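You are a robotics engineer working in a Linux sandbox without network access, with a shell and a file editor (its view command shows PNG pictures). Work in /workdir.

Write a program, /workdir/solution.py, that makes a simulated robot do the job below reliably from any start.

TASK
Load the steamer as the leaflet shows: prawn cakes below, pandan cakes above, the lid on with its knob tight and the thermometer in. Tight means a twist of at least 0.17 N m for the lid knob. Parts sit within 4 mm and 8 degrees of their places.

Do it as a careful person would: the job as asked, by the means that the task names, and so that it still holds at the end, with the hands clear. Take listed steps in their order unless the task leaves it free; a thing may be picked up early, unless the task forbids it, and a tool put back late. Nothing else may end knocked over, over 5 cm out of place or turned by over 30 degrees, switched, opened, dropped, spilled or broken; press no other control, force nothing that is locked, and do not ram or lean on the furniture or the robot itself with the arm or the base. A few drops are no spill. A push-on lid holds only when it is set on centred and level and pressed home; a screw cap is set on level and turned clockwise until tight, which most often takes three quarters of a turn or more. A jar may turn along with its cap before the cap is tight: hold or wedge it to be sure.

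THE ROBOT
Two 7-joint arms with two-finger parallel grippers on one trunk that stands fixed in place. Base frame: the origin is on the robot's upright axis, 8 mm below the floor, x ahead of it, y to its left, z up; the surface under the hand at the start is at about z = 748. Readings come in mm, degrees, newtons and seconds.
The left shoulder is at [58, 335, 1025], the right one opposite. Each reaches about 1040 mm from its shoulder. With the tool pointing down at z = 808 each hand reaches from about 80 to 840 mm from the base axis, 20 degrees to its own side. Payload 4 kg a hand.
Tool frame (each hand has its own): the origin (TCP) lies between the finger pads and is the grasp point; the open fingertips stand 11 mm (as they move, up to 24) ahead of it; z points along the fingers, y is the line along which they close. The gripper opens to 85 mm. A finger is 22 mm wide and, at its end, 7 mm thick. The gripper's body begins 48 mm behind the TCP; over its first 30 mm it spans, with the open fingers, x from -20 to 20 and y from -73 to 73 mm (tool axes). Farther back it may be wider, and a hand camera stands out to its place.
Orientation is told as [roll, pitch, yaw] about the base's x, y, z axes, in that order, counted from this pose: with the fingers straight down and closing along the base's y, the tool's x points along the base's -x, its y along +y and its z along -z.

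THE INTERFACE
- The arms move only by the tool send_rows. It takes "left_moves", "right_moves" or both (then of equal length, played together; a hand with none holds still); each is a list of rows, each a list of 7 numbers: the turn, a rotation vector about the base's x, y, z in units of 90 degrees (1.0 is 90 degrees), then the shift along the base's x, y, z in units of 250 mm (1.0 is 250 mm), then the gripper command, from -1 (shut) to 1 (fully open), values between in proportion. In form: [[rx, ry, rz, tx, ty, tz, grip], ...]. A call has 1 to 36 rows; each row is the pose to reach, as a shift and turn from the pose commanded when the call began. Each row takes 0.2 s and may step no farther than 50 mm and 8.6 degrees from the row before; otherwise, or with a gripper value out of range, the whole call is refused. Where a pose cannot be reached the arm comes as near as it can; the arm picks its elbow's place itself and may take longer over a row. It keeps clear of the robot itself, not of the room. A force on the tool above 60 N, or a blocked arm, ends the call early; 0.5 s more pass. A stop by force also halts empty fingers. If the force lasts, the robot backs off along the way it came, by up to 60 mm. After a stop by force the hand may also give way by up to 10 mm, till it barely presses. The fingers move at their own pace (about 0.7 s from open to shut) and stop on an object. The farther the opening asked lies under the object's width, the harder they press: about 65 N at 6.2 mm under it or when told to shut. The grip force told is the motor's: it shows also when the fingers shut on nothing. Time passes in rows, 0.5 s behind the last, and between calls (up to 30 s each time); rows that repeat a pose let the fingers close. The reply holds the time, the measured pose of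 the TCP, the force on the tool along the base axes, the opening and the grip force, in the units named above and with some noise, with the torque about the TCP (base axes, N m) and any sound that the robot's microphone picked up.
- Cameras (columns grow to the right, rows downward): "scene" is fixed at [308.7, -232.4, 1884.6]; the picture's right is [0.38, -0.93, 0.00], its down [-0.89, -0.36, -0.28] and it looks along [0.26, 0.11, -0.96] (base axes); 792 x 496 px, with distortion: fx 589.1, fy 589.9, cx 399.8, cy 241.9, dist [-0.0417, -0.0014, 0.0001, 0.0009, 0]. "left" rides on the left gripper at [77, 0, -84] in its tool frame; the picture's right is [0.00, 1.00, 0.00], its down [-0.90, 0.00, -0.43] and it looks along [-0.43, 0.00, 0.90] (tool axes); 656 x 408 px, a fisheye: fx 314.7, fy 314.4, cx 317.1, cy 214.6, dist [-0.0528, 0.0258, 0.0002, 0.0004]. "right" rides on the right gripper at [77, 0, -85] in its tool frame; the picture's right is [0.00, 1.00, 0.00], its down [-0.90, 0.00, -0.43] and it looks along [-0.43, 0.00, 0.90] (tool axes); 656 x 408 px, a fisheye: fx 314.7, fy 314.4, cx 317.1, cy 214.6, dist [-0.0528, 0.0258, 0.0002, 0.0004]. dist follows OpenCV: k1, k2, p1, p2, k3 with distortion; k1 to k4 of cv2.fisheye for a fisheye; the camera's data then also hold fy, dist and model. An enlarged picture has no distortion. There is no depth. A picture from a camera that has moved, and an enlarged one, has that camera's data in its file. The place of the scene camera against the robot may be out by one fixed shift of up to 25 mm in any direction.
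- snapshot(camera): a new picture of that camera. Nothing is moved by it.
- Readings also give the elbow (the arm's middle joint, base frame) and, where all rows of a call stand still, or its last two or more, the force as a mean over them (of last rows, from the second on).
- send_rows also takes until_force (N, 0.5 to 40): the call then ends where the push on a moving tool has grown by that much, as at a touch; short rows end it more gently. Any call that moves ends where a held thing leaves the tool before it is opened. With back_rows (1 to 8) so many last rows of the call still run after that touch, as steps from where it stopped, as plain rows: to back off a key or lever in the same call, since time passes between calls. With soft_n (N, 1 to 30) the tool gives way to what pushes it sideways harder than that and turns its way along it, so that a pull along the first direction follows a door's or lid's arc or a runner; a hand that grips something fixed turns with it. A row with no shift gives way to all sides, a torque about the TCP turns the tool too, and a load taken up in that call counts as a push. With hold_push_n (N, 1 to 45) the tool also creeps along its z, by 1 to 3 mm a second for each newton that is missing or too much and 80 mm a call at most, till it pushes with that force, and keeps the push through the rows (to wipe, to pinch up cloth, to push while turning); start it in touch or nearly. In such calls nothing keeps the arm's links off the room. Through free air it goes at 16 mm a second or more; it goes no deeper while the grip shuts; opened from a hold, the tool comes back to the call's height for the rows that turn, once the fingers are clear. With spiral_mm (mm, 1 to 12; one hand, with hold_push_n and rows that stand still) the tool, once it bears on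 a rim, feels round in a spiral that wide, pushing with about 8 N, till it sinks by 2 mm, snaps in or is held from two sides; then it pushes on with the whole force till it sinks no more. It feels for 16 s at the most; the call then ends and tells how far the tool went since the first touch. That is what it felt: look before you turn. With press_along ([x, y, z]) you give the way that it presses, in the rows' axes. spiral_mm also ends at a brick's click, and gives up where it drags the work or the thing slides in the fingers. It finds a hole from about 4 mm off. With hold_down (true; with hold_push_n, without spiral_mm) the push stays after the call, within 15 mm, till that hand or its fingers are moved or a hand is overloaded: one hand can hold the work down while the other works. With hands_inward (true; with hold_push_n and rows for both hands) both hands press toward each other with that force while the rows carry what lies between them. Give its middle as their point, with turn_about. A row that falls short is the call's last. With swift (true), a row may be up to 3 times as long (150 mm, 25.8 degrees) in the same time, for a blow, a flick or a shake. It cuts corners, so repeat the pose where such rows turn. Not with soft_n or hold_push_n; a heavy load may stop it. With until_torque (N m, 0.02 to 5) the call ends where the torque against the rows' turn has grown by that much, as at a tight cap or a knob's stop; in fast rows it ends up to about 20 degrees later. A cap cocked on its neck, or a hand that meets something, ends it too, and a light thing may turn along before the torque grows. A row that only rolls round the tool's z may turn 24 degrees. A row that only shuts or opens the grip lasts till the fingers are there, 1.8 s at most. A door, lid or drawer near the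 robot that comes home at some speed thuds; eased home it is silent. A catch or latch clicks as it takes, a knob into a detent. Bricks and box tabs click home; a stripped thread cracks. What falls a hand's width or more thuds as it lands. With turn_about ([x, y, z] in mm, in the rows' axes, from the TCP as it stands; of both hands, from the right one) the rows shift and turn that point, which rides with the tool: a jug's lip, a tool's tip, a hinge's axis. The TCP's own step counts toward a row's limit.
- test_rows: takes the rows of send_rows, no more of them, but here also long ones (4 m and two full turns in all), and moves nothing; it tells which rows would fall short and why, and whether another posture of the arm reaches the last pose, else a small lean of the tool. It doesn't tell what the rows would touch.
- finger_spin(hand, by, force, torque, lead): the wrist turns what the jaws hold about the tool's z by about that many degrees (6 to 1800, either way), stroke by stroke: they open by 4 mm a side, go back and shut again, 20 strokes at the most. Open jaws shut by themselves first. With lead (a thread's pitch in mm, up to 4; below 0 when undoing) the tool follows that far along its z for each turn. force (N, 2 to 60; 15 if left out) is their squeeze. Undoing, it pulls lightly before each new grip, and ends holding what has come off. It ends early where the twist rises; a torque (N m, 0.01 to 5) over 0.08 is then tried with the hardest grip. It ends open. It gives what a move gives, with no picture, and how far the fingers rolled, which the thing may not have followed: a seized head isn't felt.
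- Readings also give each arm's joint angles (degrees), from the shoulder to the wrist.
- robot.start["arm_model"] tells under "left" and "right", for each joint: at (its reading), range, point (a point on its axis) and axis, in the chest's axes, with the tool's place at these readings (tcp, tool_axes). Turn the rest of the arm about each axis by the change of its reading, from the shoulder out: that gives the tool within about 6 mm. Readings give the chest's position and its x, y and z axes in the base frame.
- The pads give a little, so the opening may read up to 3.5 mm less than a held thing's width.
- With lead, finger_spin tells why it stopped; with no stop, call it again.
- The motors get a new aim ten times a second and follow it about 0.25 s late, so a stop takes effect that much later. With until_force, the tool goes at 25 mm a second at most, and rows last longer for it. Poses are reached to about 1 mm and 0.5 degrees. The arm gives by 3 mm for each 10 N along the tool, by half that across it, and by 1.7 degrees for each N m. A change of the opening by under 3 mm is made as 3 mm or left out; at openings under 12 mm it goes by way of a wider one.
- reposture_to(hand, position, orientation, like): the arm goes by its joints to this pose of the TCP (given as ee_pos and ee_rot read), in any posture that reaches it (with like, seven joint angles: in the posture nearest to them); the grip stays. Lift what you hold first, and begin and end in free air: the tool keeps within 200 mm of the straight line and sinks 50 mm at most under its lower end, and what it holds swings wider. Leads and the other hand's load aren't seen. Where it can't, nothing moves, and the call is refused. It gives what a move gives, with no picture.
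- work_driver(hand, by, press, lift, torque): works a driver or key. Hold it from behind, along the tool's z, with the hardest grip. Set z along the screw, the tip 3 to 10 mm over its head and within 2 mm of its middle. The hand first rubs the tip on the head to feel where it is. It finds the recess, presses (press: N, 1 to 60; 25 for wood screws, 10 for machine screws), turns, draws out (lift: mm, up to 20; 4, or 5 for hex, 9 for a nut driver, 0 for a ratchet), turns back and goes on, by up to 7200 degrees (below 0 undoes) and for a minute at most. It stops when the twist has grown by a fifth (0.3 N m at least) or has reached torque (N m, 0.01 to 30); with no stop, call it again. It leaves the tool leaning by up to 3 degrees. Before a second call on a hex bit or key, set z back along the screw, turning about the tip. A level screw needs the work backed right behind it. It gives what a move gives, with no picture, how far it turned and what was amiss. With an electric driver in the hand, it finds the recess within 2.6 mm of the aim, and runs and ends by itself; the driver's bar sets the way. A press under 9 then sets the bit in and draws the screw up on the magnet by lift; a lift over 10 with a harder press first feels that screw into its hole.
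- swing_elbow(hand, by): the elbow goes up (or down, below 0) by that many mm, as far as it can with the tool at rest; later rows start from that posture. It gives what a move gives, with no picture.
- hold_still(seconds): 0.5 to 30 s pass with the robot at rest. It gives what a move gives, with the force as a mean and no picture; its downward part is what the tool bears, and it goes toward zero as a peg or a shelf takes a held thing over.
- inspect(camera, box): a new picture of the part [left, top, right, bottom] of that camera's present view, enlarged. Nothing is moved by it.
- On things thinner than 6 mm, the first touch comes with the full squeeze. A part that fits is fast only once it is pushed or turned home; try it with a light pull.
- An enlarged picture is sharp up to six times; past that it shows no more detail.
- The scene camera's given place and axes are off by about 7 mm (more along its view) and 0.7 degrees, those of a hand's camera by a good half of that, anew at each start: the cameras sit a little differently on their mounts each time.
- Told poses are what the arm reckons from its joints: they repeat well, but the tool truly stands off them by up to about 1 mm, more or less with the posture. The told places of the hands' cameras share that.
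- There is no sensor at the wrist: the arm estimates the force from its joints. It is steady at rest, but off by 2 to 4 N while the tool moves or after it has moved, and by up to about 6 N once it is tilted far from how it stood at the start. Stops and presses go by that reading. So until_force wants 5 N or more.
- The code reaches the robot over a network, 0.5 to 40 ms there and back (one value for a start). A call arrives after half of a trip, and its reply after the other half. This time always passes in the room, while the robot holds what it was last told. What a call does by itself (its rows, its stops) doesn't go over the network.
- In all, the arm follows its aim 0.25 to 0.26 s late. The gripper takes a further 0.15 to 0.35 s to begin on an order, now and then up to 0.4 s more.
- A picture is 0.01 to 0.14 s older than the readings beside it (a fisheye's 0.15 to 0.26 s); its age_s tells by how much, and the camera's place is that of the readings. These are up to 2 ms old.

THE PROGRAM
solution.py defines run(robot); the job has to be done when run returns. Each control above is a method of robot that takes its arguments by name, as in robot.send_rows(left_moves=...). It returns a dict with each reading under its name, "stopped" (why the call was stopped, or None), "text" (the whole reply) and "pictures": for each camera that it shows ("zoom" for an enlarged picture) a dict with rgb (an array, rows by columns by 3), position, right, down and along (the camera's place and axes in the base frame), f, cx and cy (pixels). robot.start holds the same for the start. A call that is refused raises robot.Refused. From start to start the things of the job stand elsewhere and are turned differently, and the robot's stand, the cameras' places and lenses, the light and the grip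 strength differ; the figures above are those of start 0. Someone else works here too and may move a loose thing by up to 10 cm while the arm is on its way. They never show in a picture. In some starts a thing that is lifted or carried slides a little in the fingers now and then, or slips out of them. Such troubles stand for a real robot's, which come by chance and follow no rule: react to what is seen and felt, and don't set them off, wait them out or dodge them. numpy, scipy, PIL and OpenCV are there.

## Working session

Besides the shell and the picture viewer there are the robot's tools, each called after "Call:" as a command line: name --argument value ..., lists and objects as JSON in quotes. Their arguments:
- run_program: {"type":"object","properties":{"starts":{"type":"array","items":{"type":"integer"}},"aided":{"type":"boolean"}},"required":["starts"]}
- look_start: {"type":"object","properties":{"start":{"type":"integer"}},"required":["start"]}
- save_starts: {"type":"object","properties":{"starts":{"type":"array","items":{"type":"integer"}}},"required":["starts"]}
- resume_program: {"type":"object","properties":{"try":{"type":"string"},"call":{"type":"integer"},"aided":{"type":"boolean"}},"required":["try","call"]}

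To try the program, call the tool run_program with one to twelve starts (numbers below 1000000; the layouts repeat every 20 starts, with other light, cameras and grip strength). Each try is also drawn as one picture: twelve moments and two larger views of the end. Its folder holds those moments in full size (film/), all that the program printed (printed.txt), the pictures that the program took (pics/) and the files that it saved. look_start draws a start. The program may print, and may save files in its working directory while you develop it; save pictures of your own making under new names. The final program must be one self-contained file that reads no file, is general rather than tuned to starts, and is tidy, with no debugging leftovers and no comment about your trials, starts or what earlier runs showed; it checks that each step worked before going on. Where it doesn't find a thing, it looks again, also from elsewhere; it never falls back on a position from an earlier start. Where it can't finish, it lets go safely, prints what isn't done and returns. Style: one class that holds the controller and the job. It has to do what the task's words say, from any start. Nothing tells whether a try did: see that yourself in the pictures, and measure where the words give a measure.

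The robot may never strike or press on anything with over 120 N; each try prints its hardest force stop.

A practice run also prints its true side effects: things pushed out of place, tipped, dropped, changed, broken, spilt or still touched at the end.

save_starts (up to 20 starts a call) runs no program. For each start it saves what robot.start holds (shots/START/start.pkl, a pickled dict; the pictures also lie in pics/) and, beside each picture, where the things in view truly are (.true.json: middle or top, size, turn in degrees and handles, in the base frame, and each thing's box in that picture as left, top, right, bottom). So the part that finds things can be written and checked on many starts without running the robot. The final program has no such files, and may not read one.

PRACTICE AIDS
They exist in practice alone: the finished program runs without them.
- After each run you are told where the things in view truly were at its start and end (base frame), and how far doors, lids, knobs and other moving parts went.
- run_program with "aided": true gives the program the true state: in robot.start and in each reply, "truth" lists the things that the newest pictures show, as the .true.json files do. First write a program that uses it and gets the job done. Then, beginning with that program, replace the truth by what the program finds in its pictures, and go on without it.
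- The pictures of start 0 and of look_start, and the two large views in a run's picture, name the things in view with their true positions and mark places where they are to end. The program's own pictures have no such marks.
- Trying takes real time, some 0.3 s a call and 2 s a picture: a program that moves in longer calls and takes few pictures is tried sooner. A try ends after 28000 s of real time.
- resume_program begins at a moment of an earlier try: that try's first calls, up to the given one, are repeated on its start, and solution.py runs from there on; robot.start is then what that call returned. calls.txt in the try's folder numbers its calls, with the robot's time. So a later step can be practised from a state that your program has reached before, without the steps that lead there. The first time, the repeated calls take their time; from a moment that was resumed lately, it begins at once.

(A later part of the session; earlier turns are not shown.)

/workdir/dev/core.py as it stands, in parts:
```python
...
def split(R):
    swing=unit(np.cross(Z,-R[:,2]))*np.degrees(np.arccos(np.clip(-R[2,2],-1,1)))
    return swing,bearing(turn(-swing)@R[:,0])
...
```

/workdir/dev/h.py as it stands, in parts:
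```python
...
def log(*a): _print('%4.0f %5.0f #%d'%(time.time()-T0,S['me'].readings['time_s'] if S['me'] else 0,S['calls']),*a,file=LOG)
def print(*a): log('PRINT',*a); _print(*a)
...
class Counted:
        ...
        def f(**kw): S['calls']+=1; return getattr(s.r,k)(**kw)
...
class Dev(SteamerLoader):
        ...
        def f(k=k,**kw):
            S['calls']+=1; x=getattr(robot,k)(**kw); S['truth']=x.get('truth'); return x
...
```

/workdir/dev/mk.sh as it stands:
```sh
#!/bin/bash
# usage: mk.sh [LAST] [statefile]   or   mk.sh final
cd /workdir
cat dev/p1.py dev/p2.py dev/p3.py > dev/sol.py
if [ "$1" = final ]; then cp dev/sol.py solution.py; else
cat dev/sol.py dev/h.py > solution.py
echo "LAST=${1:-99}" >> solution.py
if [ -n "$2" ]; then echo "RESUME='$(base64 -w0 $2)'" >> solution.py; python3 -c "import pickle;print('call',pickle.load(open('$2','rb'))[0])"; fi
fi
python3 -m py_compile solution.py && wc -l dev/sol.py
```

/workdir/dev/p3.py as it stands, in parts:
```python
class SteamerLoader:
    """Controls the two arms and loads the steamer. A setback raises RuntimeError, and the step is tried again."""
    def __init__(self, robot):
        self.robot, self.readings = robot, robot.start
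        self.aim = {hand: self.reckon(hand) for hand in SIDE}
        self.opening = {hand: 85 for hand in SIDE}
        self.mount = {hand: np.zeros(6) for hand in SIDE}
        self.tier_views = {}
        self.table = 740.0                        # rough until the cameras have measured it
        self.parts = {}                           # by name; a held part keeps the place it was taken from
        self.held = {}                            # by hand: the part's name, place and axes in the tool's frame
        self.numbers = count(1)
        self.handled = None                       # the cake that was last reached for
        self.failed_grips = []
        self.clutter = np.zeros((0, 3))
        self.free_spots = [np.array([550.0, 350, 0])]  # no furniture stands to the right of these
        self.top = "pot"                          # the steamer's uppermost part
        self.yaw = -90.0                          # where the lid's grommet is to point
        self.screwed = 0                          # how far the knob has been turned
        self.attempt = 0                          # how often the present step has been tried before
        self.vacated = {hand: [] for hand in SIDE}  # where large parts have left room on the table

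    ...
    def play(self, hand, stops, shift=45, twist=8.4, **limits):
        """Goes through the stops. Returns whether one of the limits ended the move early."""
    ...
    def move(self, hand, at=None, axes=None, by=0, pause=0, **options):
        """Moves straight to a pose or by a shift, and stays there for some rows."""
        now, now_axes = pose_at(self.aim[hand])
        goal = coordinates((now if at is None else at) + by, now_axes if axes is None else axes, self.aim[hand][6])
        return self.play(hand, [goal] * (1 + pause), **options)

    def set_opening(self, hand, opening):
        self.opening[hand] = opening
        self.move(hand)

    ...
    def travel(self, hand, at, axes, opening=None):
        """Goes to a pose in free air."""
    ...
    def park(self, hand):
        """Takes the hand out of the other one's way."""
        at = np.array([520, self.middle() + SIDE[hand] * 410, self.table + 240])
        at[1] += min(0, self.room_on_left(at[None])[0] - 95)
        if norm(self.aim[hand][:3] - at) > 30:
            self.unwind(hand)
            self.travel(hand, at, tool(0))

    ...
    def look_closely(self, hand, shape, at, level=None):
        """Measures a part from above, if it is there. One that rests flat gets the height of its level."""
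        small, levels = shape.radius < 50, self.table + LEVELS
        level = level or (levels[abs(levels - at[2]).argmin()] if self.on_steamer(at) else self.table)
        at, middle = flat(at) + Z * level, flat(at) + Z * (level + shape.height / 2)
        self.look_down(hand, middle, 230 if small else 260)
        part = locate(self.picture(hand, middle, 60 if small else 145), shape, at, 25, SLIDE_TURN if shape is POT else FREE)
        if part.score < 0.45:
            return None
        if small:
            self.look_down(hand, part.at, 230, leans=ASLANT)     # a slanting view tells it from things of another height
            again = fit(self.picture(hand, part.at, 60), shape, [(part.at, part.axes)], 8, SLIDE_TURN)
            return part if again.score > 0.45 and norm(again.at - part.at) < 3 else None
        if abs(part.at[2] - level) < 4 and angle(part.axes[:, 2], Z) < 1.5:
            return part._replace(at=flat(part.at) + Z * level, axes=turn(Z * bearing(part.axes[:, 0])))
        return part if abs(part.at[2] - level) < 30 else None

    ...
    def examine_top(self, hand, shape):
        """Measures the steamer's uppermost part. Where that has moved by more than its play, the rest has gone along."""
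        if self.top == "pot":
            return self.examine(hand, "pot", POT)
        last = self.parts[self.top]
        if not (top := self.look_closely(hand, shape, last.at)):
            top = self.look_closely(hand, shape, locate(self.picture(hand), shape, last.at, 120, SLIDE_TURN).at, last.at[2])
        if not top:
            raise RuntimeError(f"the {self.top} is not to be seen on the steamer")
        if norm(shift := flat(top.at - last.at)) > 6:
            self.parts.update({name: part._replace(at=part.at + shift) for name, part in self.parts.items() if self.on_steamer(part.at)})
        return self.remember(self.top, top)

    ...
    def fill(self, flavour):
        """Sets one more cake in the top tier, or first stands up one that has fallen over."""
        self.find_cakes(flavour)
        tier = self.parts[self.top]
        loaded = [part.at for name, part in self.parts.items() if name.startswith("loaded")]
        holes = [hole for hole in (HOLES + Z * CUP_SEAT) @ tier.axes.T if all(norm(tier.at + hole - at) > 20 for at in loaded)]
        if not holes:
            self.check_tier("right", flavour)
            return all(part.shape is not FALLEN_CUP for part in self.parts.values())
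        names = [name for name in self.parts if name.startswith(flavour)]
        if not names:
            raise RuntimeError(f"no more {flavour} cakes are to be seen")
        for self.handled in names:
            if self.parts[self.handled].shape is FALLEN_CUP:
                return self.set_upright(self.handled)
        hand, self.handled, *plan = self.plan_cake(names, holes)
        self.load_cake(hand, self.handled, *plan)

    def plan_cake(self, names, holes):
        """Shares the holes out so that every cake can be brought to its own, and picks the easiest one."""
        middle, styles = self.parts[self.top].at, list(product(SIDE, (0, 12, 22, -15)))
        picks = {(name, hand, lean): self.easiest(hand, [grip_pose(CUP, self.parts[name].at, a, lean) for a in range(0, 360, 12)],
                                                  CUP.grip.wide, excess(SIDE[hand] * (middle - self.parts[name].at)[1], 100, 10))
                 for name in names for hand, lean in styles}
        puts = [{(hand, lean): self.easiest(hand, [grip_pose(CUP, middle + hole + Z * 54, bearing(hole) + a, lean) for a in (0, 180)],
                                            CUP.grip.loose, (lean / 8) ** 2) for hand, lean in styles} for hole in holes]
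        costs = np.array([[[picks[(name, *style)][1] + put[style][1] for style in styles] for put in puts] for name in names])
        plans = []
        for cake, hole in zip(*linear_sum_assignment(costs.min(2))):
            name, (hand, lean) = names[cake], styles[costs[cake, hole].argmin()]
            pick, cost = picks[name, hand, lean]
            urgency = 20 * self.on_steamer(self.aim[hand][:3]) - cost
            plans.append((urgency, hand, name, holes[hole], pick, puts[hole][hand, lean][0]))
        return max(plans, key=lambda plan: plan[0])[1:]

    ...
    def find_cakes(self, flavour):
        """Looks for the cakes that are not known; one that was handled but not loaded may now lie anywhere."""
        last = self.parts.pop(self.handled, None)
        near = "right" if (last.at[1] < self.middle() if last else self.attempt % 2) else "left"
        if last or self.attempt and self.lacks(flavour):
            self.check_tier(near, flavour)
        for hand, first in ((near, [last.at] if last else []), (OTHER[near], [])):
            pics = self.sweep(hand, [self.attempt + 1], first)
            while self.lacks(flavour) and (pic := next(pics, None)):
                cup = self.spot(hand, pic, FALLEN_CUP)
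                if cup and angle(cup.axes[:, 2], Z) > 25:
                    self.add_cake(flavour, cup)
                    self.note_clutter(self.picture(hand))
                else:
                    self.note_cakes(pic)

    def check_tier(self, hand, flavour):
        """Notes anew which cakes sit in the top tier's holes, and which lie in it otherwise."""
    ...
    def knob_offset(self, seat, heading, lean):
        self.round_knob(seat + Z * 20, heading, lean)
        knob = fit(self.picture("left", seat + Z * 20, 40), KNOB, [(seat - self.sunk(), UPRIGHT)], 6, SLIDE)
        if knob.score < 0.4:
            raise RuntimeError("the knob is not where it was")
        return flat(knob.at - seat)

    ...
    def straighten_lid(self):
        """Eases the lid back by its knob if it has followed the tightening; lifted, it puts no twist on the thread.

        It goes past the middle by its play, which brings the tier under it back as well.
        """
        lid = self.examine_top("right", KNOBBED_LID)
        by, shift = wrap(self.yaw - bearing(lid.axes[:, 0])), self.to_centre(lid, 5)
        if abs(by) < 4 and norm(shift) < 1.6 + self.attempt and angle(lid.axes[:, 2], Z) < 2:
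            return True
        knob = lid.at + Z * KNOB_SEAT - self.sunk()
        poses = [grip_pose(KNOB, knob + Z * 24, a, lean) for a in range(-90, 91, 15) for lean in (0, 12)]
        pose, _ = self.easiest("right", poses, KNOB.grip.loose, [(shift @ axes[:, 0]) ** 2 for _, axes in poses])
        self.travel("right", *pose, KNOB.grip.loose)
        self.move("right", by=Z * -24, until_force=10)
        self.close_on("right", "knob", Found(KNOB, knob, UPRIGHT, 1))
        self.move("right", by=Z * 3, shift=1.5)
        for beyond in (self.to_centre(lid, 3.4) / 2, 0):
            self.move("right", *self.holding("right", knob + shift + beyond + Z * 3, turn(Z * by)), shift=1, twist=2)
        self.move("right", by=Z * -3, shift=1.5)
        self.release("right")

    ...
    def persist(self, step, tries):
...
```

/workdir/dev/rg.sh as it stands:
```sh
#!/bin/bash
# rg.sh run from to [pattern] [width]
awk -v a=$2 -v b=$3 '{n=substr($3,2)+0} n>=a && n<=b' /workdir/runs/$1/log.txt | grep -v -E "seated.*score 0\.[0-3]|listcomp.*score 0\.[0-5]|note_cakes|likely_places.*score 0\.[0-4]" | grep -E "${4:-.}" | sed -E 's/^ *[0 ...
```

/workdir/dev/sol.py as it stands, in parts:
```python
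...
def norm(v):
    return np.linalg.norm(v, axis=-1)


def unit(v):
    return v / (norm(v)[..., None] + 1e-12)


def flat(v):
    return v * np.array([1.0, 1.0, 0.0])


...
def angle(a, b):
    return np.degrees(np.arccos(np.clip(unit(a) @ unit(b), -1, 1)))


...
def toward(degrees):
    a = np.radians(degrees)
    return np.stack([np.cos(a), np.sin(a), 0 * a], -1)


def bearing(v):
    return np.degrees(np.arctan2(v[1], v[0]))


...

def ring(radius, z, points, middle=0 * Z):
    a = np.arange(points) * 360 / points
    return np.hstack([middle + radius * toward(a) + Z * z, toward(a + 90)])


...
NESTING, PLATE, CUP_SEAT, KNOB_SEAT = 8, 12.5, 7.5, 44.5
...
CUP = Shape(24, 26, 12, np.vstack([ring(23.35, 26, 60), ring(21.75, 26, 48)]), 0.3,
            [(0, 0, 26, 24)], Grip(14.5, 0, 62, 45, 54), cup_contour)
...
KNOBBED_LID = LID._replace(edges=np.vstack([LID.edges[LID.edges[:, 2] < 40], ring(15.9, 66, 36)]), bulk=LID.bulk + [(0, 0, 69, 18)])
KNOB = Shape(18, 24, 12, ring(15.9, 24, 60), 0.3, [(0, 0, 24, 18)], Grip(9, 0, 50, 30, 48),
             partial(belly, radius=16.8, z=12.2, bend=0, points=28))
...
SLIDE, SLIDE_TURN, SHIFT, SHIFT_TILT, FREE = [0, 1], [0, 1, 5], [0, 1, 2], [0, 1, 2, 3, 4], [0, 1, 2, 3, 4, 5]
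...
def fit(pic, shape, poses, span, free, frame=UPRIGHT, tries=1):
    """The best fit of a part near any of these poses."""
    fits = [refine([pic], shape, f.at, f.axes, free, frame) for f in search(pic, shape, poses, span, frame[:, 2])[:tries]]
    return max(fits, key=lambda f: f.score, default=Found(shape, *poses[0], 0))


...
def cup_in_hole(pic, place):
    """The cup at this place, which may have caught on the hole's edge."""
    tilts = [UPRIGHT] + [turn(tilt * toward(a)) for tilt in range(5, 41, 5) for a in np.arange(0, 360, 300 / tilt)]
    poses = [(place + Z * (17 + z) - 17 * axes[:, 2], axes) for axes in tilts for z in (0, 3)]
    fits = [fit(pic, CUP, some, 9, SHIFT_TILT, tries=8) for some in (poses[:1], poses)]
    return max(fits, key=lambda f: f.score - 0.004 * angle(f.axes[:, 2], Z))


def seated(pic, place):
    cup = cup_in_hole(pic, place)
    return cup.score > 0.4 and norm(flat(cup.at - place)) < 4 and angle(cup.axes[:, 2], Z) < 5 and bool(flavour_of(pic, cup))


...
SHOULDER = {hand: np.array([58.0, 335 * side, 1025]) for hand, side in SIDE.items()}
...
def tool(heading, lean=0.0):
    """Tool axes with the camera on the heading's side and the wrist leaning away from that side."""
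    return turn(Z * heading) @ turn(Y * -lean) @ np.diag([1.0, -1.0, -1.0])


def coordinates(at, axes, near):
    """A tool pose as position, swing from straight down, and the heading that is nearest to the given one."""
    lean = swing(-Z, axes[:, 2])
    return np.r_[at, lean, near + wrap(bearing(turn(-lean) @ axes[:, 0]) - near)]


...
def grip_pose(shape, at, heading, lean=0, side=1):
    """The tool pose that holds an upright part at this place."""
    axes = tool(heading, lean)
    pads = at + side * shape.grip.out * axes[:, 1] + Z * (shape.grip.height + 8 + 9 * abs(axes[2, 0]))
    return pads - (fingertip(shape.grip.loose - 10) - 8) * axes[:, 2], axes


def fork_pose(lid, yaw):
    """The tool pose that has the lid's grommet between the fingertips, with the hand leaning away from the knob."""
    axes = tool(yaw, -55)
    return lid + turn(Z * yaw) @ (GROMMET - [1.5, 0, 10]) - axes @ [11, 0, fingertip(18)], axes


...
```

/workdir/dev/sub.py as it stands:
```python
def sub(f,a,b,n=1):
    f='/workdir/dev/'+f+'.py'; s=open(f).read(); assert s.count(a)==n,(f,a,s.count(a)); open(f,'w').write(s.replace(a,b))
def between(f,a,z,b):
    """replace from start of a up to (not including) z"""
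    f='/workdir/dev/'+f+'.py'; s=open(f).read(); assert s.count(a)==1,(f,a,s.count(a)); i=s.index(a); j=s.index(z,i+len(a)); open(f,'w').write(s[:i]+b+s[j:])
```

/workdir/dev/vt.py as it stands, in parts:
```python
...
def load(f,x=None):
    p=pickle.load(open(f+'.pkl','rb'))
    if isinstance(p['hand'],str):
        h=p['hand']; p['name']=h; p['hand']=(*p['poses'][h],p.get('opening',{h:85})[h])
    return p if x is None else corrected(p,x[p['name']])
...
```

```bash
cd /workdir/dev && for k in 1 2 3; do cp p$k.py p${k}_v5.py; done && cat > ed.py <<'EOF'
from sub import *
between('p2','    fits = [fit(pic, CUP, some, 9','\n\ndef seated','''    level, caught = (fit(pic, CUP, some, 9, SHIFT_TILT, tries=8) for some in (poses[:1], poses))
    return max([level] + [caught] * int(tilt_of(caught) > 9), key=lambda f: f.score - 0.004 * tilt_of(f))
''')
sub('p2','which may have caught on the hole\'s edge."""','which leans markedly if it has caught on the hole\'s edge."""')
sub('p1','''def ring(radius, z, points''','''def tilt_of(part):
    return angle(part.axes[:, 2], Z)


def ring(radius, z, points''')
sub('p2','angle(cup.axes[:, 2], Z) < 5','tilt_of(cup) < 5')
sub('p3','angle(part.axes[:, 2], Z)','tilt_of(part)',2)
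sub('p3','angle(cup.axes[:, 2], Z)','tilt_of(cup)')
sub('p3','angle(lid.axes[:, 2], Z)','tilt_of(lid)')
between('p3','''            self.check_tier("right", flavour)''','        names = [name for name in self.parts if name.startswith(flavour)]','''            return flavour in self.recounted or self.recount(flavour)
''')
sub('p3','''    def plan_cake(self''','''    def recount(self, flavour):
        """Looks the full tier over, since setting one cake in may have upset another."""
        self.check_tier("right", flavour)
        self.recounted.add(flavour)

    def plan_cake(self''')
sub('p3','''        self.failed_grips = []
''','''        self.recounted = set()
        self.failed_grips = []
''')
sub('p3','flat(top.at - last.at)) > 6','flat(top.at - last.at)) > 10')
EOF
python3 ed.py && cd .. && dev/mk.sh final && python3 -c "import solution"
```

```text
1458 dev/sol.py
```

Call:
run_program --starts '[440,441,455]'

```text
start 440: the program ran to its end; ended at 845 s after 444 calls; force stops 0; side effects: none; picture: runs/058_start440/film.png
truly, at the start (base frame, mm): steamer pot middle [639.0, -21.0, 786.0], turned -94.0 degrees; steamer tier middle [719.0, 184.0, 771.0], turned -94.0 degrees; prawn rice cake middle [496.0, 289.0, 761.0], turned -134.0 degrees; prawn rice cake middle [708.0, 337.0, 761.0], turned -176.0 degrees; prawn rice cake middle [522.0, 420.0, 761.0], turned -156.0 degrees; prawn rice cake middle [577.0, 265.0, 761.0], turned -107.0 degrees; prawn rice cake middle [611.0, 401.0, 761.0], turned 155.0 degrees; steamer tier middle [696.0, -263.0, 771.0], turned -105.0 degrees; pandan rice cake middle [461.0, 48.0, 761.0], turned 47.0 degrees; pandan rice cake middle [538.0, 166.0, 761.0], turned -63.0 degrees; pandan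 rice cake middle [459.0, 141.0, 761.0], turned 2.0 degrees; pandan rice cake middle [453.0, -232.0, 761.0], turned -107.0 degrees; pandan rice cake middle [536.0, -274.0, 761.0], turned 101.0 degrees; steamer lid middle [522.0, -504.0, 774.0], turned 101.0 degrees; thermometer middle [799.0, -481.0, 769.0], turned -86.0 degrees; lid knob middle [748.0, -431.0, 760.0], turned 15.0 degrees
truly, at the end (base frame, mm): steamer pot middle [639.0, -21.0, 786.0], turned -94.0 degrees; steamer tier middle [639.0, -23.0, 839.0], turned -94.0 degrees; prawn rice cake middle [585.0, -21.0, 836.0], turned -97.0 degrees; prawn rice cake middle [619.0, -73.0, 836.0], turned -4.0 degrees; steamer tier middle [640.0, -21.0, 877.0], turned -95.0 degrees; pandan rice cake middle [628.0, 30.0, 874.0], turned -113.0 degrees; pandan rice cake middle [588.0, -17.0, 874.0], turned 1.0 degrees; pandan rice cake middle [685.0, 7.0, 874.0], turned -73.0 degrees; pandan rice cake middle [682.0, -55.0, 874.0], turned -57.0 degrees; steamer lid middle [639.0, -20.0, 918.0], turned -95.0 degrees; thermometer middle [635.0, -75.0, 918.0], turned 123.0 degrees; lid knob middle [639.0, -20.0, 944.0], turned 27.0 degrees; thermometer rest middle [682.0, -483.0, 765.0], turned -94.0 degrees; slotted steel die middle [470.0, -719.0, 758.0], turned -94.0 degrees; brass die middle [459.0, -808.0, 758.0], turned -94.0 degrees
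Setback: the prawn cake 6 is not where it was
The steamer is loaded.

start 441: the program ran to its end; ended at 745 s after 415 calls; force stops 0; side effects: none; picture: runs/058_start441/film.png
truly, at the start (base frame, mm): steamer pot middle [549.0, -92.0, 773.0], turned -89.0 degrees; steamer tier middle [674.0, 254.0, 758.0], turned 50.0 degrees; prawn rice cake middle [484.0, 353.0, 748.0], turned -116.0 degrees; prawn rice cake middle [392.0, 282.0, 748.0], turned -96.0 degrees; prawn rice cake middle [490.0, 262.0, 748.0], turned 2.0 degrees; prawn rice cake middle [392.0, 137.0, 748.0], turned -18.0 degrees; prawn rice cake middle [437.0, 47.0, 748.0], turned -89.0 degrees; steamer tier middle [625.0, -300.0, 758.0], turned -90.0 degrees; pandan rice cake middle [606.0, 52.0, 748.0], turned 8.0 degrees; pandan rice cake middle [491.0, 129.0, 748.0], turned 152.0 degrees; pandan rice cake middle [399.0, 402.0, 748.0], turned -51.0 degrees; pandan rice cake middle [463.0, -315.0, 748.0], turned 131.0 degrees; pandan rice cake middle [375.0, -288.0, 748.0], turned 145.0 degrees; steamer lid middle [468.0, -559.0, 761.0], turned 179.0 degrees; thermometer middle [649.0, -642.0, 752.0], turned -174.0 degrees; lid knob middle [741.0, -448.0, 747.0], turned -52.0 degrees
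truly, at the end (base frame, mm): steamer pot middle [549.0, -92.0, 773.0], turned -89.0 degrees; steamer tier middle [548.0, -92.0, 826.0], turned -17.0 degrees; prawn rice cake middle [533.0, -143.0, 823.0], turned -81.0 degrees; steamer tier middle [550.0, -92.0, 864.0], turned -90.0 degrees; pandan rice cake middle [594.0, -60.0, 861.0], turned -159.0 degrees; pandan rice cake middle [534.0, -41.0, 861.0], turned 79.0 degrees; pandan rice cake middle [535.0, -143.0, 861.0], turned 106.0 degrees; pandan rice cake middle [594.0, -122.0, 861.0], turned 95.0 degrees; pandan rice cake middle [498.0, -92.0, 861.0], turned 134.0 degrees; steamer lid middle [549.0, -93.0, 905.0], turned -90.0 degrees; thermometer middle [551.0, -149.0, 905.0], turned 51.0 degrees; lid knob middle [549.0, -93.0, 931.0], turned -1.0 degrees; thermometer rest middle [639.0, -514.0, 752.0], turned -90.0 degrees; slotted steel die middle [446.0, -766.0, 745.0], turned -90.0 degrees; brass die middle [441.0, -856.0, 745.0], turned -90.0 degrees; wooden cradle middle [571.0, -865.0, 743.0], turned -90.0 degrees
The steamer is loaded.

start 455: the program ran to its end; ended at 737 s after 413 calls; force stops 0; side effects: none; picture: runs/058_start455/film.png
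truly, at the start (base frame, mm): steamer pot middle [573.0, -40.0, 772.0], turned -85.0 degrees; steamer tier middle [665.0, 233.0, 757.0], turned -88.0 degrees; prawn rice cake middle [432.0, 111.0, 747.0], turned -170.0 degrees; prawn rice cake middle [397.0, 307.0, 747.0], turned 26.0 degrees; prawn rice cake middle [430.0, 388.0, 747.0], turned 154.0 degrees; prawn rice cake middle [664.0, 419.0, 747.0], turned -28.0 degrees; prawn rice cake middle [584.0, 384.0, 747.0], turned -108.0 degrees; steamer tier middle [673.0, -256.0, 757.0], turned -88.0 degrees; pandan rice cake middle [518.0, 208.0, 747.0], turned -68.0 degrees; pandan rice cake middle [508.0, 287.0, 747.0], turned -102.0 degrees; pandan rice cake middle [509.0, 123.0, 747.0], turned -169.0 degrees; pandan rice cake middle [519.0, -192.0, 747.0], turned -76.0 degrees; pandan rice cake middle [444.0, -230.0, 747.0], turned -29.0 degrees; steamer lid middle [547.0, -467.0, 760.0], turned -92.0 degrees; thermometer middle [892.0, -410.0, 750.0], turned -149.0 degrees; lid knob middle [773.0, -410.0, 746.0], turned -102.0 degrees
truly, at the end (base frame, mm): steamer pot middle [573.0, -40.0, 772.0], turned -85.0 degrees; steamer tier middle [573.0, -41.0, 825.0], turned -85.0 degrees; prawn rice cake middle [552.0, 8.0, 822.0], turned -35.0 degrees; steamer tier middle [572.0, -42.0, 863.0], turned -85.0 degrees; pandan rice cake middle [552.0, 7.0, 860.0], turned -76.0 degrees; pandan rice cake middle [520.0, -45.0, 860.0], turned -74.0 degrees; pandan rice cake middle [618.0, -69.0, 860.0], turned -177.0 degrees; pandan rice cake middle [560.0, -93.0, 860.0], turned 60.0 degrees; pandan rice cake middle [612.0, -7.0, 860.0], turned 0.0 degrees; steamer lid middle [572.0, -41.0, 904.0], turned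 -86.0 degrees; thermometer middle [575.0, -97.0, 904.0], turned 33.0 degrees; lid knob middle [572.0, -41.0, 930.0], turned -74.0 degrees; thermometer rest middle [694.0, -470.0, 756.0], turned -88.0 degrees; slotted steel die middle [508.0, -728.0, 744.0], turned -88.0 degrees; brass die middle [507.0, -818.0, 744.0], turned -88.0 degrees
The steamer is loaded.
```

```bash
cd /workdir && cat > dev/x6.py <<'EOF'

def state(s,tag,kind):
    s.robot.inspect(camera='left',box=[200,60,440,340])
    L=[(t['name'][:12],*t['centre'],t['yaw'],t['tilt'],*t['foot_top_z']) for t in S['truth'] if abs(t['centre'][0]-s.parts['pot'].at[0])<70 and abs(t['centre'][1]-s.parts['pot'].at[1])<70]
    log('STATE',repr((tag,kind,0,L)))
    g=lambda n:np.array(max((t for t in L if t[0]==n),key=lambda t:t[3])[1:5])
    return g('steamer lid'),g('steamer tier'),g('steamer pot')
_tighten=Dev.tighten
def tighten(s):
    rng=np.random.default_rng(); SteamerLoader.persist(s,partial(_tighten,s),2); SteamerLoader.persist(s,s.straighten_lid,3)
    lid=s.examine_top('right',KNOBBED_LID); s.park('right')
    seat=lid.at+Z*KNOB_SEAT; ahead=bearing(lid.at-SHOULDER['left'])
    s.travel('left',*grip_pose(KNOB,seat+Z*20,ahead),48); seat+=s.knob_offset(seat,ahead,0)
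    l,t,p=state(s,'start','S'); l0=l.copy(); up=lambda l,z:grip_pose(KNOB,seat+flat(l[:3]-l0[:3])+Z*(z-4),ahead)
    fork=lambda l,d=0:fork_pose(lid.at+flat(l[:3]-l0[:3])+d,bearing(lid.axes[:,0])+l[3]-l0[3])
    s.travel('right',*fork(l,Z*22),24); t0=time.time()
    while time.time()-t0<1200:
        for kind in 'ABW':
          try:
            if kind=='W':
                c=unit(flat(p[:3]-l[:3]))*min(norm(p[:2]-l[:2]),2); d=3.3*toward(rng.uniform(0,360))
                s.move('left',*up(l,0)); s.set_opening('left',30); s.move('left',by=c+d,shift=1.5); state(s,'push',kind)
                s.move('left',by=-d,axes=tool(ahead+np.clip(p[3]-l[3],-4,4)),shift=1.5); s.set_opening('left',44); s.move('left',by=Z*22); l,t,p=state(s,'back',kind)
            else:
                e=flat(rng.normal(0,.3,3)); c=unit(flat(t[:3]-l[:3]))*min(norm(t[:2]-l[:2]),2)
                s.play('right',[coordinates(*fork(l,e+Z*z),s.aim['right'][6]) for z in (22,0)],shift=6)
                s.set_opening('right',0 if kind=='A' else 14.5); state(s,'close',kind)
                s.move('right',by=c+Z*3,shift=1.5); state(s,'lift',kind)
                s.move('right',by=-Z*3,shift=1.5); s.set_opening('right',24); s.move('right',by=Z*22); l,t,p=state(s,'open',kind)
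          except RuntimeError as x:
            print('Setback',x); s.set_opening('left',44); s.set_opening('right',24); s.move('left',*up(l,22)); s.move('right',*fork(l,Z*22)); l,t,p=state(s,'fail',kind)
    return True
Dev.tighten=tighten
EOF
python3 dev/mkr.py 057_start403:9:10 057_start414:9:10 057_start411:9:10 057_start412:9:10 x6.py; grep -c '"truth"' /dev/null; python3 - <<'EOF'
import pickle
p=pickle.load(open('/workdir/runs/057_start411/p193.pkl','rb')); print([t['name'] for t in p['truth']])
EOF
```

```text
1458 dev/sol.py
057_start403 call 334 638.8
057_start414 call 287 495.7
057_start411 call 285 501.9
057_start412 call 292 505.5
0
['steamer pot', 'steamer tier', 'prawn rice cake', 'prawn rice cake', 'prawn rice cake', 'prawn rice cake', 'prawn rice cake', 'steamer tier', 'pandan rice cake', 'pandan rice cake', 'pandan rice cake', 'pandan rice cake', 'pandan rice cake', 'steamer lid', 'thermometer', 'lid knob']/workdir/dev/mkr.py:17: DeprecationWarning: Pickle, copy, and deepcopy support will be removed from itertools in Python 3.14.
  open('/workdir/solution.py','a').write("RESUME='%s'\n"%base64.b64encode(pickle.dumps(R)).decode()+extra)
```

Call:
resume_program --try "057_start414" --call 287 --aided true

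```text
start 414: the program ran to its end; ended at 1037 s after 566 calls; force stops 0; side effects: none; picture: runs/059_start414/film.png
truly, at the start (base frame, mm): steamer pot middle [575.0, 102.0, 769.0], turned -84.0 degrees; steamer tier middle [619.0, 325.0, 754.0], turned 92.0 degrees; prawn rice cake middle [368.0, 564.0, 744.0], turned 77.0 degrees; prawn rice cake middle [373.0, 384.0, 744.0], turned -93.0 degrees; prawn rice cake middle [587.0, 483.0, 744.0], turned 110.0 degrees; prawn rice cake middle [455.0, 404.0, 744.0], turned -68.0 degrees; prawn rice cake middle [474.0, 524.0, 744.0], turned -81.0 degrees; steamer tier middle [645.0, -107.0, 754.0], turned -85.0 degrees; pandan rice cake middle [448.0, 257.0, 744.0], turned -81.0 degrees; pandan rice cake middle [358.0, 175.0, 744.0], turned 127.0 degrees; pandan rice cake middle [471.0, 332.0, 744.0], turned -85.0 degrees; pandan rice cake middle [453.0, -81.0, 744.0], turned -87.0 degrees; pandan rice cake middle [421.0, -175.0, 744.0], turned -4.0 degrees; steamer lid middle [506.0, -341.0, 757.0], turned 12.0 degrees; thermometer middle [477.0, -183.0, 747.0], turned 66.0 degrees; lid knob middle [801.0, -309.0, 743.0], turned 111.0 degrees
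truly, at the end (base frame, mm): steamer pot middle [576.0, 103.0, 769.0], turned -84.0 degrees; steamer tier middle [577.0, 104.0, 822.0], turned 61.0 degrees; prawn rice cake middle [566.0, 51.0, 819.0], turned 42.0 degrees; prawn rice cake middle [623.0, 76.0, 819.0], turned -134.0 degrees; prawn rice cake middle [616.0, 138.0, 819.0], turned 139.0 degrees; prawn rice cake middle [525.0, 97.0, 819.0], turned -39.0 degrees; prawn rice cake middle [555.0, 151.0, 819.0], turned -85.0 degrees; steamer tier middle [577.0, 103.0, 860.0], turned -82.0 degrees; pandan rice cake middle [625.0, 119.0, 863.0], turned -174.0 degrees; pandan rice cake middle [555.0, 155.0, 859.0], turned 7.0 degrees; pandan rice cake middle [609.0, 163.0, 863.0], turned -38.0 degrees; pandan rice cake middle [577.0, 109.0, 863.0], turned 80.0 degrees; pandan rice cake middle [515.0, 126.0, 863.0], turned -22.0 degrees; steamer lid middle [577.0, 102.0, 901.0], turned -84.0 degrees; thermometer middle [477.0, -183.0, 747.0], turned 66.0 degrees; lid knob middle [577.0, 102.0, 927.0], turned 150.0 degrees
The steamer is loaded.
```

Call:
resume_program --try "057_start403" --call 334 --aided true

```text
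start 403: the program ran to its end; ended at 1323 s after 745 calls; force stops 0; side effects: none; picture: runs/060_start403/film.png
truly, at the start (base frame, mm): steamer pot middle [469.0, -3.0, 775.0], turned -87.0 degrees; steamer tier middle [538.0, 226.0, 760.0], turned -90.0 degrees; prawn rice cake middle [514.0, 403.0, 750.0], turned 6.0 degrees; prawn rice cake middle [380.0, 198.0, 750.0], turned 169.0 degrees; prawn rice cake middle [376.0, 477.0, 750.0], turned -29.0 degrees; prawn rice cake middle [341.0, 374.0, 750.0], turned 132.0 degrees; prawn rice cake middle [589.0, 377.0, 750.0], turned 4.0 degrees; steamer tier middle [538.0, -240.0, 760.0], turned -92.0 degrees; pandan rice cake middle [432.0, 383.0, 750.0], turned 56.0 degrees; pandan rice cake middle [291.0, 151.0, 750.0], turned 0.0 degrees; pandan rice cake middle [357.0, 279.0, 750.0], turned -161.0 degrees; pandan rice cake middle [336.0, -176.0, 750.0], turned 165.0 degrees; pandan rice cake middle [389.0, -251.0, 750.0], turned 0.0 degrees; steamer lid middle [380.0, -391.0, 763.0], turned -92.0 degrees; thermometer middle [414.0, -578.0, 747.0], turned 125.0 degrees; lid knob middle [713.0, -335.0, 749.0], turned -74.0 degrees
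truly, at the end (base frame, mm): steamer pot middle [469.0, -3.0, 775.0], turned -87.0 degrees; steamer tier middle [470.0, -3.0, 828.0], turned -88.0 degrees; prawn rice cake middle [451.0, 46.0, 825.0], turned -76.0 degrees; prawn rice cake middle [416.0, -5.0, 825.0], turned -144.0 degrees; prawn rice cake middle [455.0, -54.0, 825.0], turned -72.0 degrees; prawn rice cake middle [511.0, 29.0, 825.0], turned 161.0 degrees; prawn rice cake middle [514.0, -33.0, 825.0], turned -29.0 degrees; steamer tier middle [471.0, -3.0, 866.0], turned -97.0 degrees; pandan rice cake middle [507.0, -42.0, 866.0], turned 4.0 degrees; pandan rice cake middle [417.0, 4.0, 863.0], turned 36.0 degrees; pandan rice cake middle [461.0, 48.0, 863.0], turned 121.0 degrees; pandan rice cake middle [515.0, 23.0, 863.0], turned 158.0 degrees; pandan rice cake middle [449.0, -52.0, 863.0], turned 39.0 degrees; steamer lid middle [470.0, -3.0, 907.0], turned -87.0 degrees; thermometer middle [414.0, -578.0, 747.0], turned 125.0 degrees; lid knob middle [470.0, -3.0, 933.0], turned -14.0 degrees
The steamer is loaded.
```

```bash
cd /workdir/dev && cat > u14.py <<'EOF'
import sys,glob,collections,numpy as np
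np.set_printoptions(precision=1,suppress=True,linewidth=200)
def parse(l):
    tag,kind,v,L=eval(l.split('STATE',1)[1]); A=lambda n:np.array([t[1:6] for t in L if t[0].startswith(n)],float).reshape(-1,5)
    return tag,kind,dict(pot=A('steamer pot'),tier=A('steamer tier'),lid=A('steamer lid'),cups=np.vstack([A('prawn'),A('pandan')]))
def change(a,b):
    out=[]
    for x in a:
        d=np.linalg.norm(b[:,:3]-x[:3],axis=1)
        if len(d) and d.min()<18: y=b[d.argmin()]; out.append((d.min(),abs((y[3]-x[3]+180)%360-180),abs(y[4]-x[4])))
    return np.array(out or [(0,0,0)]).max(0)
N=collections.Counter(); K=collections.Counter(); T=collections.Counter()
for D in sorted(sum((glob.glob('/workdir/runs/'+a+'*') for a in sys.argv[1:] if a!='-q'),[])):
    prev=None
    for l in open(D+'/log.txt'):
        if ' PRINT ' in l and '-q' not in sys.argv: print('      ',l.split()[2],l.split('PRINT')[1].strip()[:70])
        if ' STATE ' in l:
            tag,kind,d=parse(l)
            if prev:
                c={k:change(prev[k],d[k]) for k in d}; N[kind,tag]+=1
                if c['cups'][1]>2.5 or c['cups'][2]>2 or c['tier'][1]>1.5 or (kind!='W' and c['tier'][0]>2.3):
                    K[kind,tag]+=1; T[kind,tag]+=c['cups'][2]>5
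                    if '-q' not in sys.argv: print(D[-3:],l.split()[2],kind,tag,*[f'{k}{v}' for k,v in c.items()],'off',(prev['lid'][0]-prev['tier'][-1])[:3])
            prev=d
for k in sorted(N): print(k,N[k],'kicks',K[k],'tilts',int(T[k]))
EOF
python3 u14.py 059 060
```

```text
414 #425 B open pot[0. 0. 0.] tier[1. 0. 0.] lid[1.4 1.  1. ] cups[2.8 1.  9. ] off [ 1.  0. 42.]
414 #488 A close pot[0. 0. 0.] tier[2.2 1.  0. ] lid[2. 0. 0.] cups[3.2 4.  7. ] off [ 0. -1. 41.]
414 #499 B lift pot[0. 0. 0.] tier[0. 0. 0.] lid[1. 0. 0.] cups[1. 0. 6.] off [ 0. -1. 41.]
414 #624 A open pot[0. 0. 0.] tier[2. 1. 0.] lid[2.8 1.  0. ] cups[14.8 14.  37. ] off [ 1. -1. 41.]
414 #637 W push pot[0. 0. 0.] tier[3.2 0.  0. ] lid[5.5 0.  0. ] cups[3.2 1.  6. ] off [ 0.  0. 41.]
414 #646 A lift pot[0. 0. 0.] tier[0. 1. 0.] lid[1. 1. 0.] cups[ 9.1  6.  24. ] off [ 0.  0. 41.]
414 #655 B lift pot[0. 0. 0.] tier[1.4 1.  0. ] lid[2. 1. 0.] cups[2.2 4.  7. ] off [ 0.  0. 41.]
414 #659 B open pot[0. 0. 0.] tier[2.2 1.  0. ] lid[1. 0. 0.] cups[2.2 3.  3. ] off [ 1. -1. 41.]
414 #681 B lift pot[1.4 0.  0. ] tier[1. 1. 0.] lid[3.2 3.  0. ] cups[ 9.4 11.  23. ] off [ 1.  1. 41.]
414 #693 W back pot[0. 0. 0.] tier[0. 0. 0.] lid[2.8 4.  0. ] cups[2.4 1.  7. ] off [-2. -1. 41.]
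414 #698 A lift pot[0. 0. 0.] tier[2.2 1.  0. ] lid[2. 0. 0.] cups[ 7.1  3.  39. ] off [ 0.  1. 41.]
414 #715 W push pot[0. 0. 0.] tier[0. 0. 0.] lid[4. 0. 0.] cups[ 2.4  3.  11. ] off [ 2.  0. 41.]
       #853 The steamer is loaded.
403 #558 A close pot[0. 0. 0.] tier[1.4 2.  0. ] lid[0. 0. 0.] cups[3.6 1.  0. ] off [ 0.  1. 41.]
403 #569 B lift pot[0. 0. 0.] tier[1. 0. 0.] lid[3.3 3.  1. ] cups[ 3. 22.  0.] off [-2. -1. 41.]
403 #593 B close pot[0. 0. 0.] tier[2. 2. 0.] lid[5.4 4.  0. ] cups[5.4 9.  0. ] off [ 1. -1. 41.]
403 #664 A lift pot[0. 0. 0.] tier[3.6 3.  0. ] lid[2.8 1.  1. ] cups[ 8. 11.  0.] off [-1.  0. 41.]
403 #815 W back pot[0. 0. 0.] tier[1.4 1.  0. ] lid[3. 2. 0.] cups[4. 4. 0.] off [-1.  2. 41.]
403 #837 W push pot[0. 0. 0.] tier[2. 2. 0.] lid[3. 4. 0.] cups[7.1 2.  0. ] off [ 0.  0. 41.]
403 #867 W back pot[0. 0. 0.] tier[1. 2. 0.] lid[ 1.4 20.   0. ] cups[5.1 5.  0. ] off [ 0. -1. 41.]
403 #872 A lift pot[0. 0. 0.] tier[1.4 1.  0. ] lid[2.8 0.  1. ] cups[5. 6. 0.] off [ 0. -1. 41.]
403 #967 W push pot[0. 0. 0.] tier[1. 9. 0.] lid[1.7 6.  0. ] cups[13.2 29.  37. ] off [-1.  0. 41.]
       #1079 The steamer is loaded.
('A', 'close') 42 kicks 2 tilts 1
('A', 'lift') 42 kicks 4 tilts 2
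('A', 'open') 42 kicks 1 tilts 1
('B', 'close') 42 kicks 1 tilts 0
('B', 'lift') 42 kicks 4 tilts 3
('B', 'open') 42 kicks 2 tilts 1
('W', 'back') 42 kicks 3 tilts 1
('W', 'push') 42 kicks 4 tilts 3
```

```bash
cd /workdir/dev && sed -i 's/return tag,kind,dict/return tag,kind+str(v),dict/' u14.py && python3 u14.py 057 | grep -v "^      " | cut -c1-140; dev=1; cd ..; dev/rg.sh 060_start403 588 593 "move|tighten" 150;  dev/rg.sh 060_start403 660 664 "move|tighten" 150; dev/rg.sh 060_start403 963 967 "move|tighten" 150; dev/rg.sh 059_start414 617 624 "move|tighten" 150
```

```text
400 #855 R1 after pot[3.2 0.  0. ] tier[6.3 2.  0. ] lid[10. 11.  6.] cups[8.2 2.  0. ] off [ 0. -1. 43.]
403 #415 F0 held pot[0. 0. 0.] tier[1. 0. 0.] lid[2.4 0.  1. ] cups[3.2 3.  0. ] off [ 0.  1. 41.]
403 #468 F1 held pot[0. 0. 0.] tier[3.2 3.  0. ] lid[5.1 6.  2. ] cups[4.2 6.  0. ] off [ 0.  1. 41.]
403 #884 R1 straight pot[0. 0. 0.] tier[1.4 3.  0. ] lid[1. 3. 0.] cups[4.1 5.  0. ] off [-1.  0. 41.]
403 #1009 T1 after pot[0. 0. 0.] tier[3. 1. 0.] lid[5.9 1.  2. ] cups[3. 0. 0.] off [ 0. -1. 44.]
403 #1038 T0 held pot[0. 0. 0.] tier[2.2 1.  0. ] lid[4.6 1.  1. ] cups[ 2.2 14.   0. ] off [ 2. -1. 41.]
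403 #1109 T1 held pot[0. 0. 0.] tier[3.2 0.  0. ] lid[4.7 1.  2. ] cups[3.2 4.  0. ] off [ 1. -1. 41.]
403 #1248 T1 held pot[0. 0. 0.] tier[4. 3. 0.] lid[7.7 5.  2. ] cups[10. 17.  0.] off [ 2. -1. 41.]
403 #1289 T1 after pot[0. 0. 0.] tier[2.2 2.  0. ] lid[4.4 5.  2. ] cups[4.5 2.  0. ] off [-1.  0. 44.]
403 #1499 T0 after pot[1. 0. 0.] tier[1. 5. 0.] lid[1. 1. 1.] cups[6. 6. 9.] off [ 0. -1. 42.]
404 #354 F1 held pot[0. 0. 0.] tier[3.2 2.  0. ] lid[5.9 5.  2. ] cups[3.2 3.  0. ] off [ 0. -1. 41.]
404 #737 F0 held pot[1. 0. 0.] tier[3.6 1.  0. ] lid[3.7 1.  1. ] cups[6.1 4.  0. ] off [ 1. -1. 41.]
404 #856 R1 after pot[0. 0. 0.] tier[1. 1. 0.] lid[3. 3. 2.] cups[4.1 4.  0. ] off [ 0.  0. 44.]
404 #871 R1 straight pot[0. 0. 0.] tier[3. 1. 0.] lid[3.2 1.  0. ] cups[3.2 0.  0. ] off [-1.  0. 41.]
404 #1267 T1 straight pot[0. 0. 0.] tier[3.2 0.  0. ] lid[5.1 2.  0. ] cups[3.2 0.  0. ] off [ 0.  2. 41.]
409 #462 F0 held pot[0. 0. 0.] tier[1.4 0.  0. ] lid[3.7 1.  0. ] cups[3.2 5.  0. ] off [-1. -2. 41.]
410 #427 F0 held pot[0. 0. 0.] tier[1. 0. 0.] lid[4.9 2.  1. ] cups[4.2 9.  0. ] off [-1. -1. 41.]
410 #533 F0 held pot[0. 0. 0.] tier[1. 0. 0.] lid[4.2 2.  1. ] cups[4.2 4.  0. ] off [ 0.  0. 41.]
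410 #586 F1 held pot[0. 0. 0.] tier[0. 0. 0.] lid[5.1 0.  1. ] cups[4.5 4.  0. ] off [ 0. -1. 41.]
410 #1030 T0 held pot[0. 0. 0.] tier[2.8 1.  0. ] lid[3.7 1.  0. ] cups[7.8 5.  0. ] off [ 0.  2. 41.]
411 #301 F0 held pot[0. 0. 0.] tier[0. 0. 0.] lid[3.3 1.  1. ] cups[3.6 6.  0. ] off [-1. -1. 41.]
411 #352 F0 after pot[0. 0. 0.] tier[1.4 1.  0. ] lid[ 1.4 10.   1. ] cups[6. 6. 0.] off [ 2.  0. 42.]
411 #578 F1 held pot[0. 0. 0.] tier[1.4 0.  0. ] lid[3.6 3.  2. ] cups[2.2 3.  0. ] off [ 0. -1. 41.]
411 #809 R0 straight pot[0. 0. 0.] tier[3.2 1.  0. ] lid[4.5 1.  0. ] cups[3.2 1.  0. ] off [-1.  0. 41.]
411 #881 T1 straight pot[0. 0. 0.] tier[2.8 0.  0. ] lid[3.2 2.  0. ] cups[3.6 1.  0. ] off [-1.  0. 41.]
411 #1373 T0 straight pot[0. 0. 0.] tier[3. 0. 0.] lid[4.2 1.  0. ] cups[3.2 1.  0. ] off [-1.  1. 41.]
411 #1387 T1 held pot[1. 1. 0.] tier[3.2 2.  0. ] lid[6.6 6.  2. ] cups[ 7.9 65.  34. ] off [-1. -2. 41.]
412 #795 R1 after pot[1.4 0.  0. ] tier[1.4 2.  0. ] lid[3.7 7.  1. ] cups[5.1 4.  0. ] off [ 1.  1. 43.]
412 #859 T0 after pot[1. 0. 0.] tier[1.4 1.  0. ] lid[4.6 1.  1. ] cups[ 5.9 59.  36. ] off [ 0. -1. 42.]
412 #1121 T0 after pot[2.2 0.  0. ] tier[2. 1. 0.] lid[3.3 3.  1. ] cups[ 15.8 164.   17. ] off [ 2.  0. 42.]
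412 #1416 T0 straight pot[0. 0. 0.] tier[3.2 0.  0. ] lid[3.2 2.  0. ] cups[3.2 1.  0. ] off [-1.  2. 41.]
414 #303 F1 held pot[0. 0. 0.] tier[2.2 1.  0. ] lid[3. 3. 0.] cups[ 7. 38. 34.] off [ 0.  1. 41.]
414 #354 F1 after pot[0. 0. 0.] tier[2.2 1.  0. ] lid[3.7 3.  0. ] cups[3.7 6.  4. ] off [-1. -2. 43.]
414 #368 F0 held pot[0. 0. 0.] tier[3.6 0.  0. ] lid[1.4 2.  0. ] cups[ 3.6 15.   8. ] off [ 1.  1. 41.]
414 #407 F0 after pot[0. 0. 0.] tier[4.2 0.  0. ] lid[3.6 1.  0. ] cups[4.2 1.  1. ] off [-1. -2. 41.]
414 #816 R1 straight pot[0. 0. 0.] tier[3. 0. 0.] lid[3.6 1.  0. ] cups[2. 1. 0.] off [-1.  0. 41.]
414 #1087 T0 held pot[0. 0. 0.] tier[1.4 3.  0. ] lid[2.2 0.  0. ] cups[ 4. 20.  0.] off [-2. -2. 41.]
414 #1145 T0 straight pot[0. 0. 0.] tier[3. 1. 0.] lid[3.2 0.  0. ] cups[4. 1. 0.] off [-1.  1. 41.]
418 #470 F0 after pot[0. 0. 0.] tier[0. 0. 0.] lid[2.2 0.  1. ] cups[ 3. 13. 10.] off [ 0.  0. 43.]
418 #684 F0 after pot[0. 0. 0.] tier[2.2 1.  0. ] lid[ 2.2 13.   1. ] cups[ 8.1  4.  51. ] off [ 0.  0. 43.]
418 #738 F1 after pot[0. 0. 0.] tier[1. 0. 0.] lid[3.6 8.  2. ] cups[2.2 0.  6. ] off [ 0.  0. 44.]
418 #753 F0 held pot[0. 0. 0.] tier[0. 0. 0.] lid[2. 0. 1.] cups[1.4 0.  3. ] off [ 1.  0. 41.]
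418 #792 F0 after pot[0. 0. 0.] tier[0. 0. 0.] lid[1.4 2.  1. ] cups[4.6 2.  3. ] off [ 1.  0. 43.]
418 #1536 T1 straight pot[0. 0. 0.] tier[4.1 1.  0. ] lid[5.8 2.  0. ] cups[4.1 1.  0. ] off [ 0. -2. 42.]
('F0', 'after') 40 kicks 5 tilts 2
('F0', 'held') 40 kicks 8 tilts 1
('F1', 'after') 40 kicks 2 tilts 1
('F1', 'held') 40 kicks 5 tilts 1
('R0', 'after') 4 kicks 0 tilts 0
('R0', 'held') 4 kicks 0 tilts 0
('R0', 'straight') 4 kicks 1 tilts 0
('R1', 'after') 6 kicks 3 tilts 0
('R1', 'held') 6 kicks 0 tilts 0
('R1', 'straight') 6 kicks 3 tilts 0
('T0', 'after') 46 kicks 3 tilts 3
('T0', 'held') 41 kicks 3 tilts 0
('T0', 'straight') 46 kicks 3 tilts 0
('T1', 'after') 44 kicks 2 tilts 0
('T1', 'held') 40 kicks 3 tilts 1
('T1', 'straight') 44 kicks 3 tilts 0
#588 r move<set_opening [472.7 -70.8 929.3] h-87 l55 e [-0 0.3 -0.2] 0.3 F [-0.1 -1.6 1] M-0.22 o 24.4 0.1 j [2 36 2 110 -68 64 -39] 
#589 r move<tighten [472.9 -71.2 951.4] h-87 l55 e [0.2 -0.1 -0.1] 0.2 F [0.1 -0.9 1.5] M-0.25 o 24.4 0.0 j [2 33 3 109 -66 66 -42] 
#591 r tighten<persist [471.9 -70.7 929.7] h-89 l55 e [-0 0.3 0.2] 0.3 F [-0.4 -2.4 1.6] M-0.15 o 24.4 0.1 j [2 35 2 111 -70 63 -38] 
#592 r move<set_opening [471.8 -71 928.7] h-89 l55 e [-0.1 0 -0.8] 0.3 F [-0.3 -2.2 1.9] M-0.25 o 15.9 21.7 j [2 35 2 111 -70 63 -38] 
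#660 r tighten<persist [471.2 -68.5 929.5] h-87 l55 e [0.1 0.5 0] 0.2 F [1.4 -2 1.3] M0.06 o 23.5 0.1 j [3 36 3 110 -68 64 -39] 
#661 r move<set_opening [471.3 -68.5 929.4] h-87 l55 e [0.2 0.5 -0.1] 0.2 F [1.3 -2 1.3] M0.03 o 15.9 72.7 j [3 36 3 110 -68 64 -39] 
#663 r move<tighten [470.8 -68.5 931.4] h-87 l55 e [-0.3 0.5 -1.1] 0.1 F [0.5 -2.8 -1.7] M-0.27 o 15.9 73.0 j [3 35 3 110 -68 64 -39] 
#964 l move<tighten [471 -3.7 954.7] h-39 l0 e [0.4 0.8 1.1] 0.1 F [0.4 0.5 1.1] M0.03 o 44.1 0.0 j [34 34 -9 76 5 70 -3] 
#965 l move<set_opening [471 -3.6 954.7] h-39 l0 e [0.4 0.9 1.1] 0.1 F [-0.7 1.9 1.6] M0.01 o 33.9 32.9 j [34 34 -9 76 5 70 -3] 
#966 l move<tighten [471 -4.7 954] h-39 l0 e [-0.5 1.6 0.4] 0.2 F [-2.3 4.3 3.6] M0.13 o 34.8 35.5 j [34 34 -8 76 5 70 -4] 
#617 r move<set_opening [581.3 34.6 922.4] h-84 l55 e [0 0.2 0.7] 0.1 F [5.5 2.1 4.4] M1.02 o 16.0 67.9 j [9 49 -5 80 -61 63 -59] 
#619 r move<tighten [582.9 36.6 923.2] h-84 l55 e [0.7 0.5 -1.5] 0.4 F [2.8 2 -1.2] M0.76 o 16.0 67.9 j [9 49 -4 80 -61 63 -60] 
#621 r move<tighten [582.9 36.4 922.4] h-84 l55 e [0.7 0.3 0.7] 0.1 F [0.4 0.7 5.5] M0.47 o 16.0 67.8 j [9 50 -5 80 -61 63 -60] 
#622 r move<set_opening [582.5 35.7 922.3] h-84 l55 e [0.3 -0.4 0.6] 0.1 F [1.8 0.2 6.5] M0.44 o 24.2 0.1 j [9 50 -5 80 -61 63 -59] 
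#623 r move<tighten [582.3 36.3 943.6] h-84 l55 e [0.1 0.2 -0.1] 0.1 F [3.3 2.2 0.3] M0.65 o 24.2 0.1 j [9 48 -4 79 -60 64 -62] 
```

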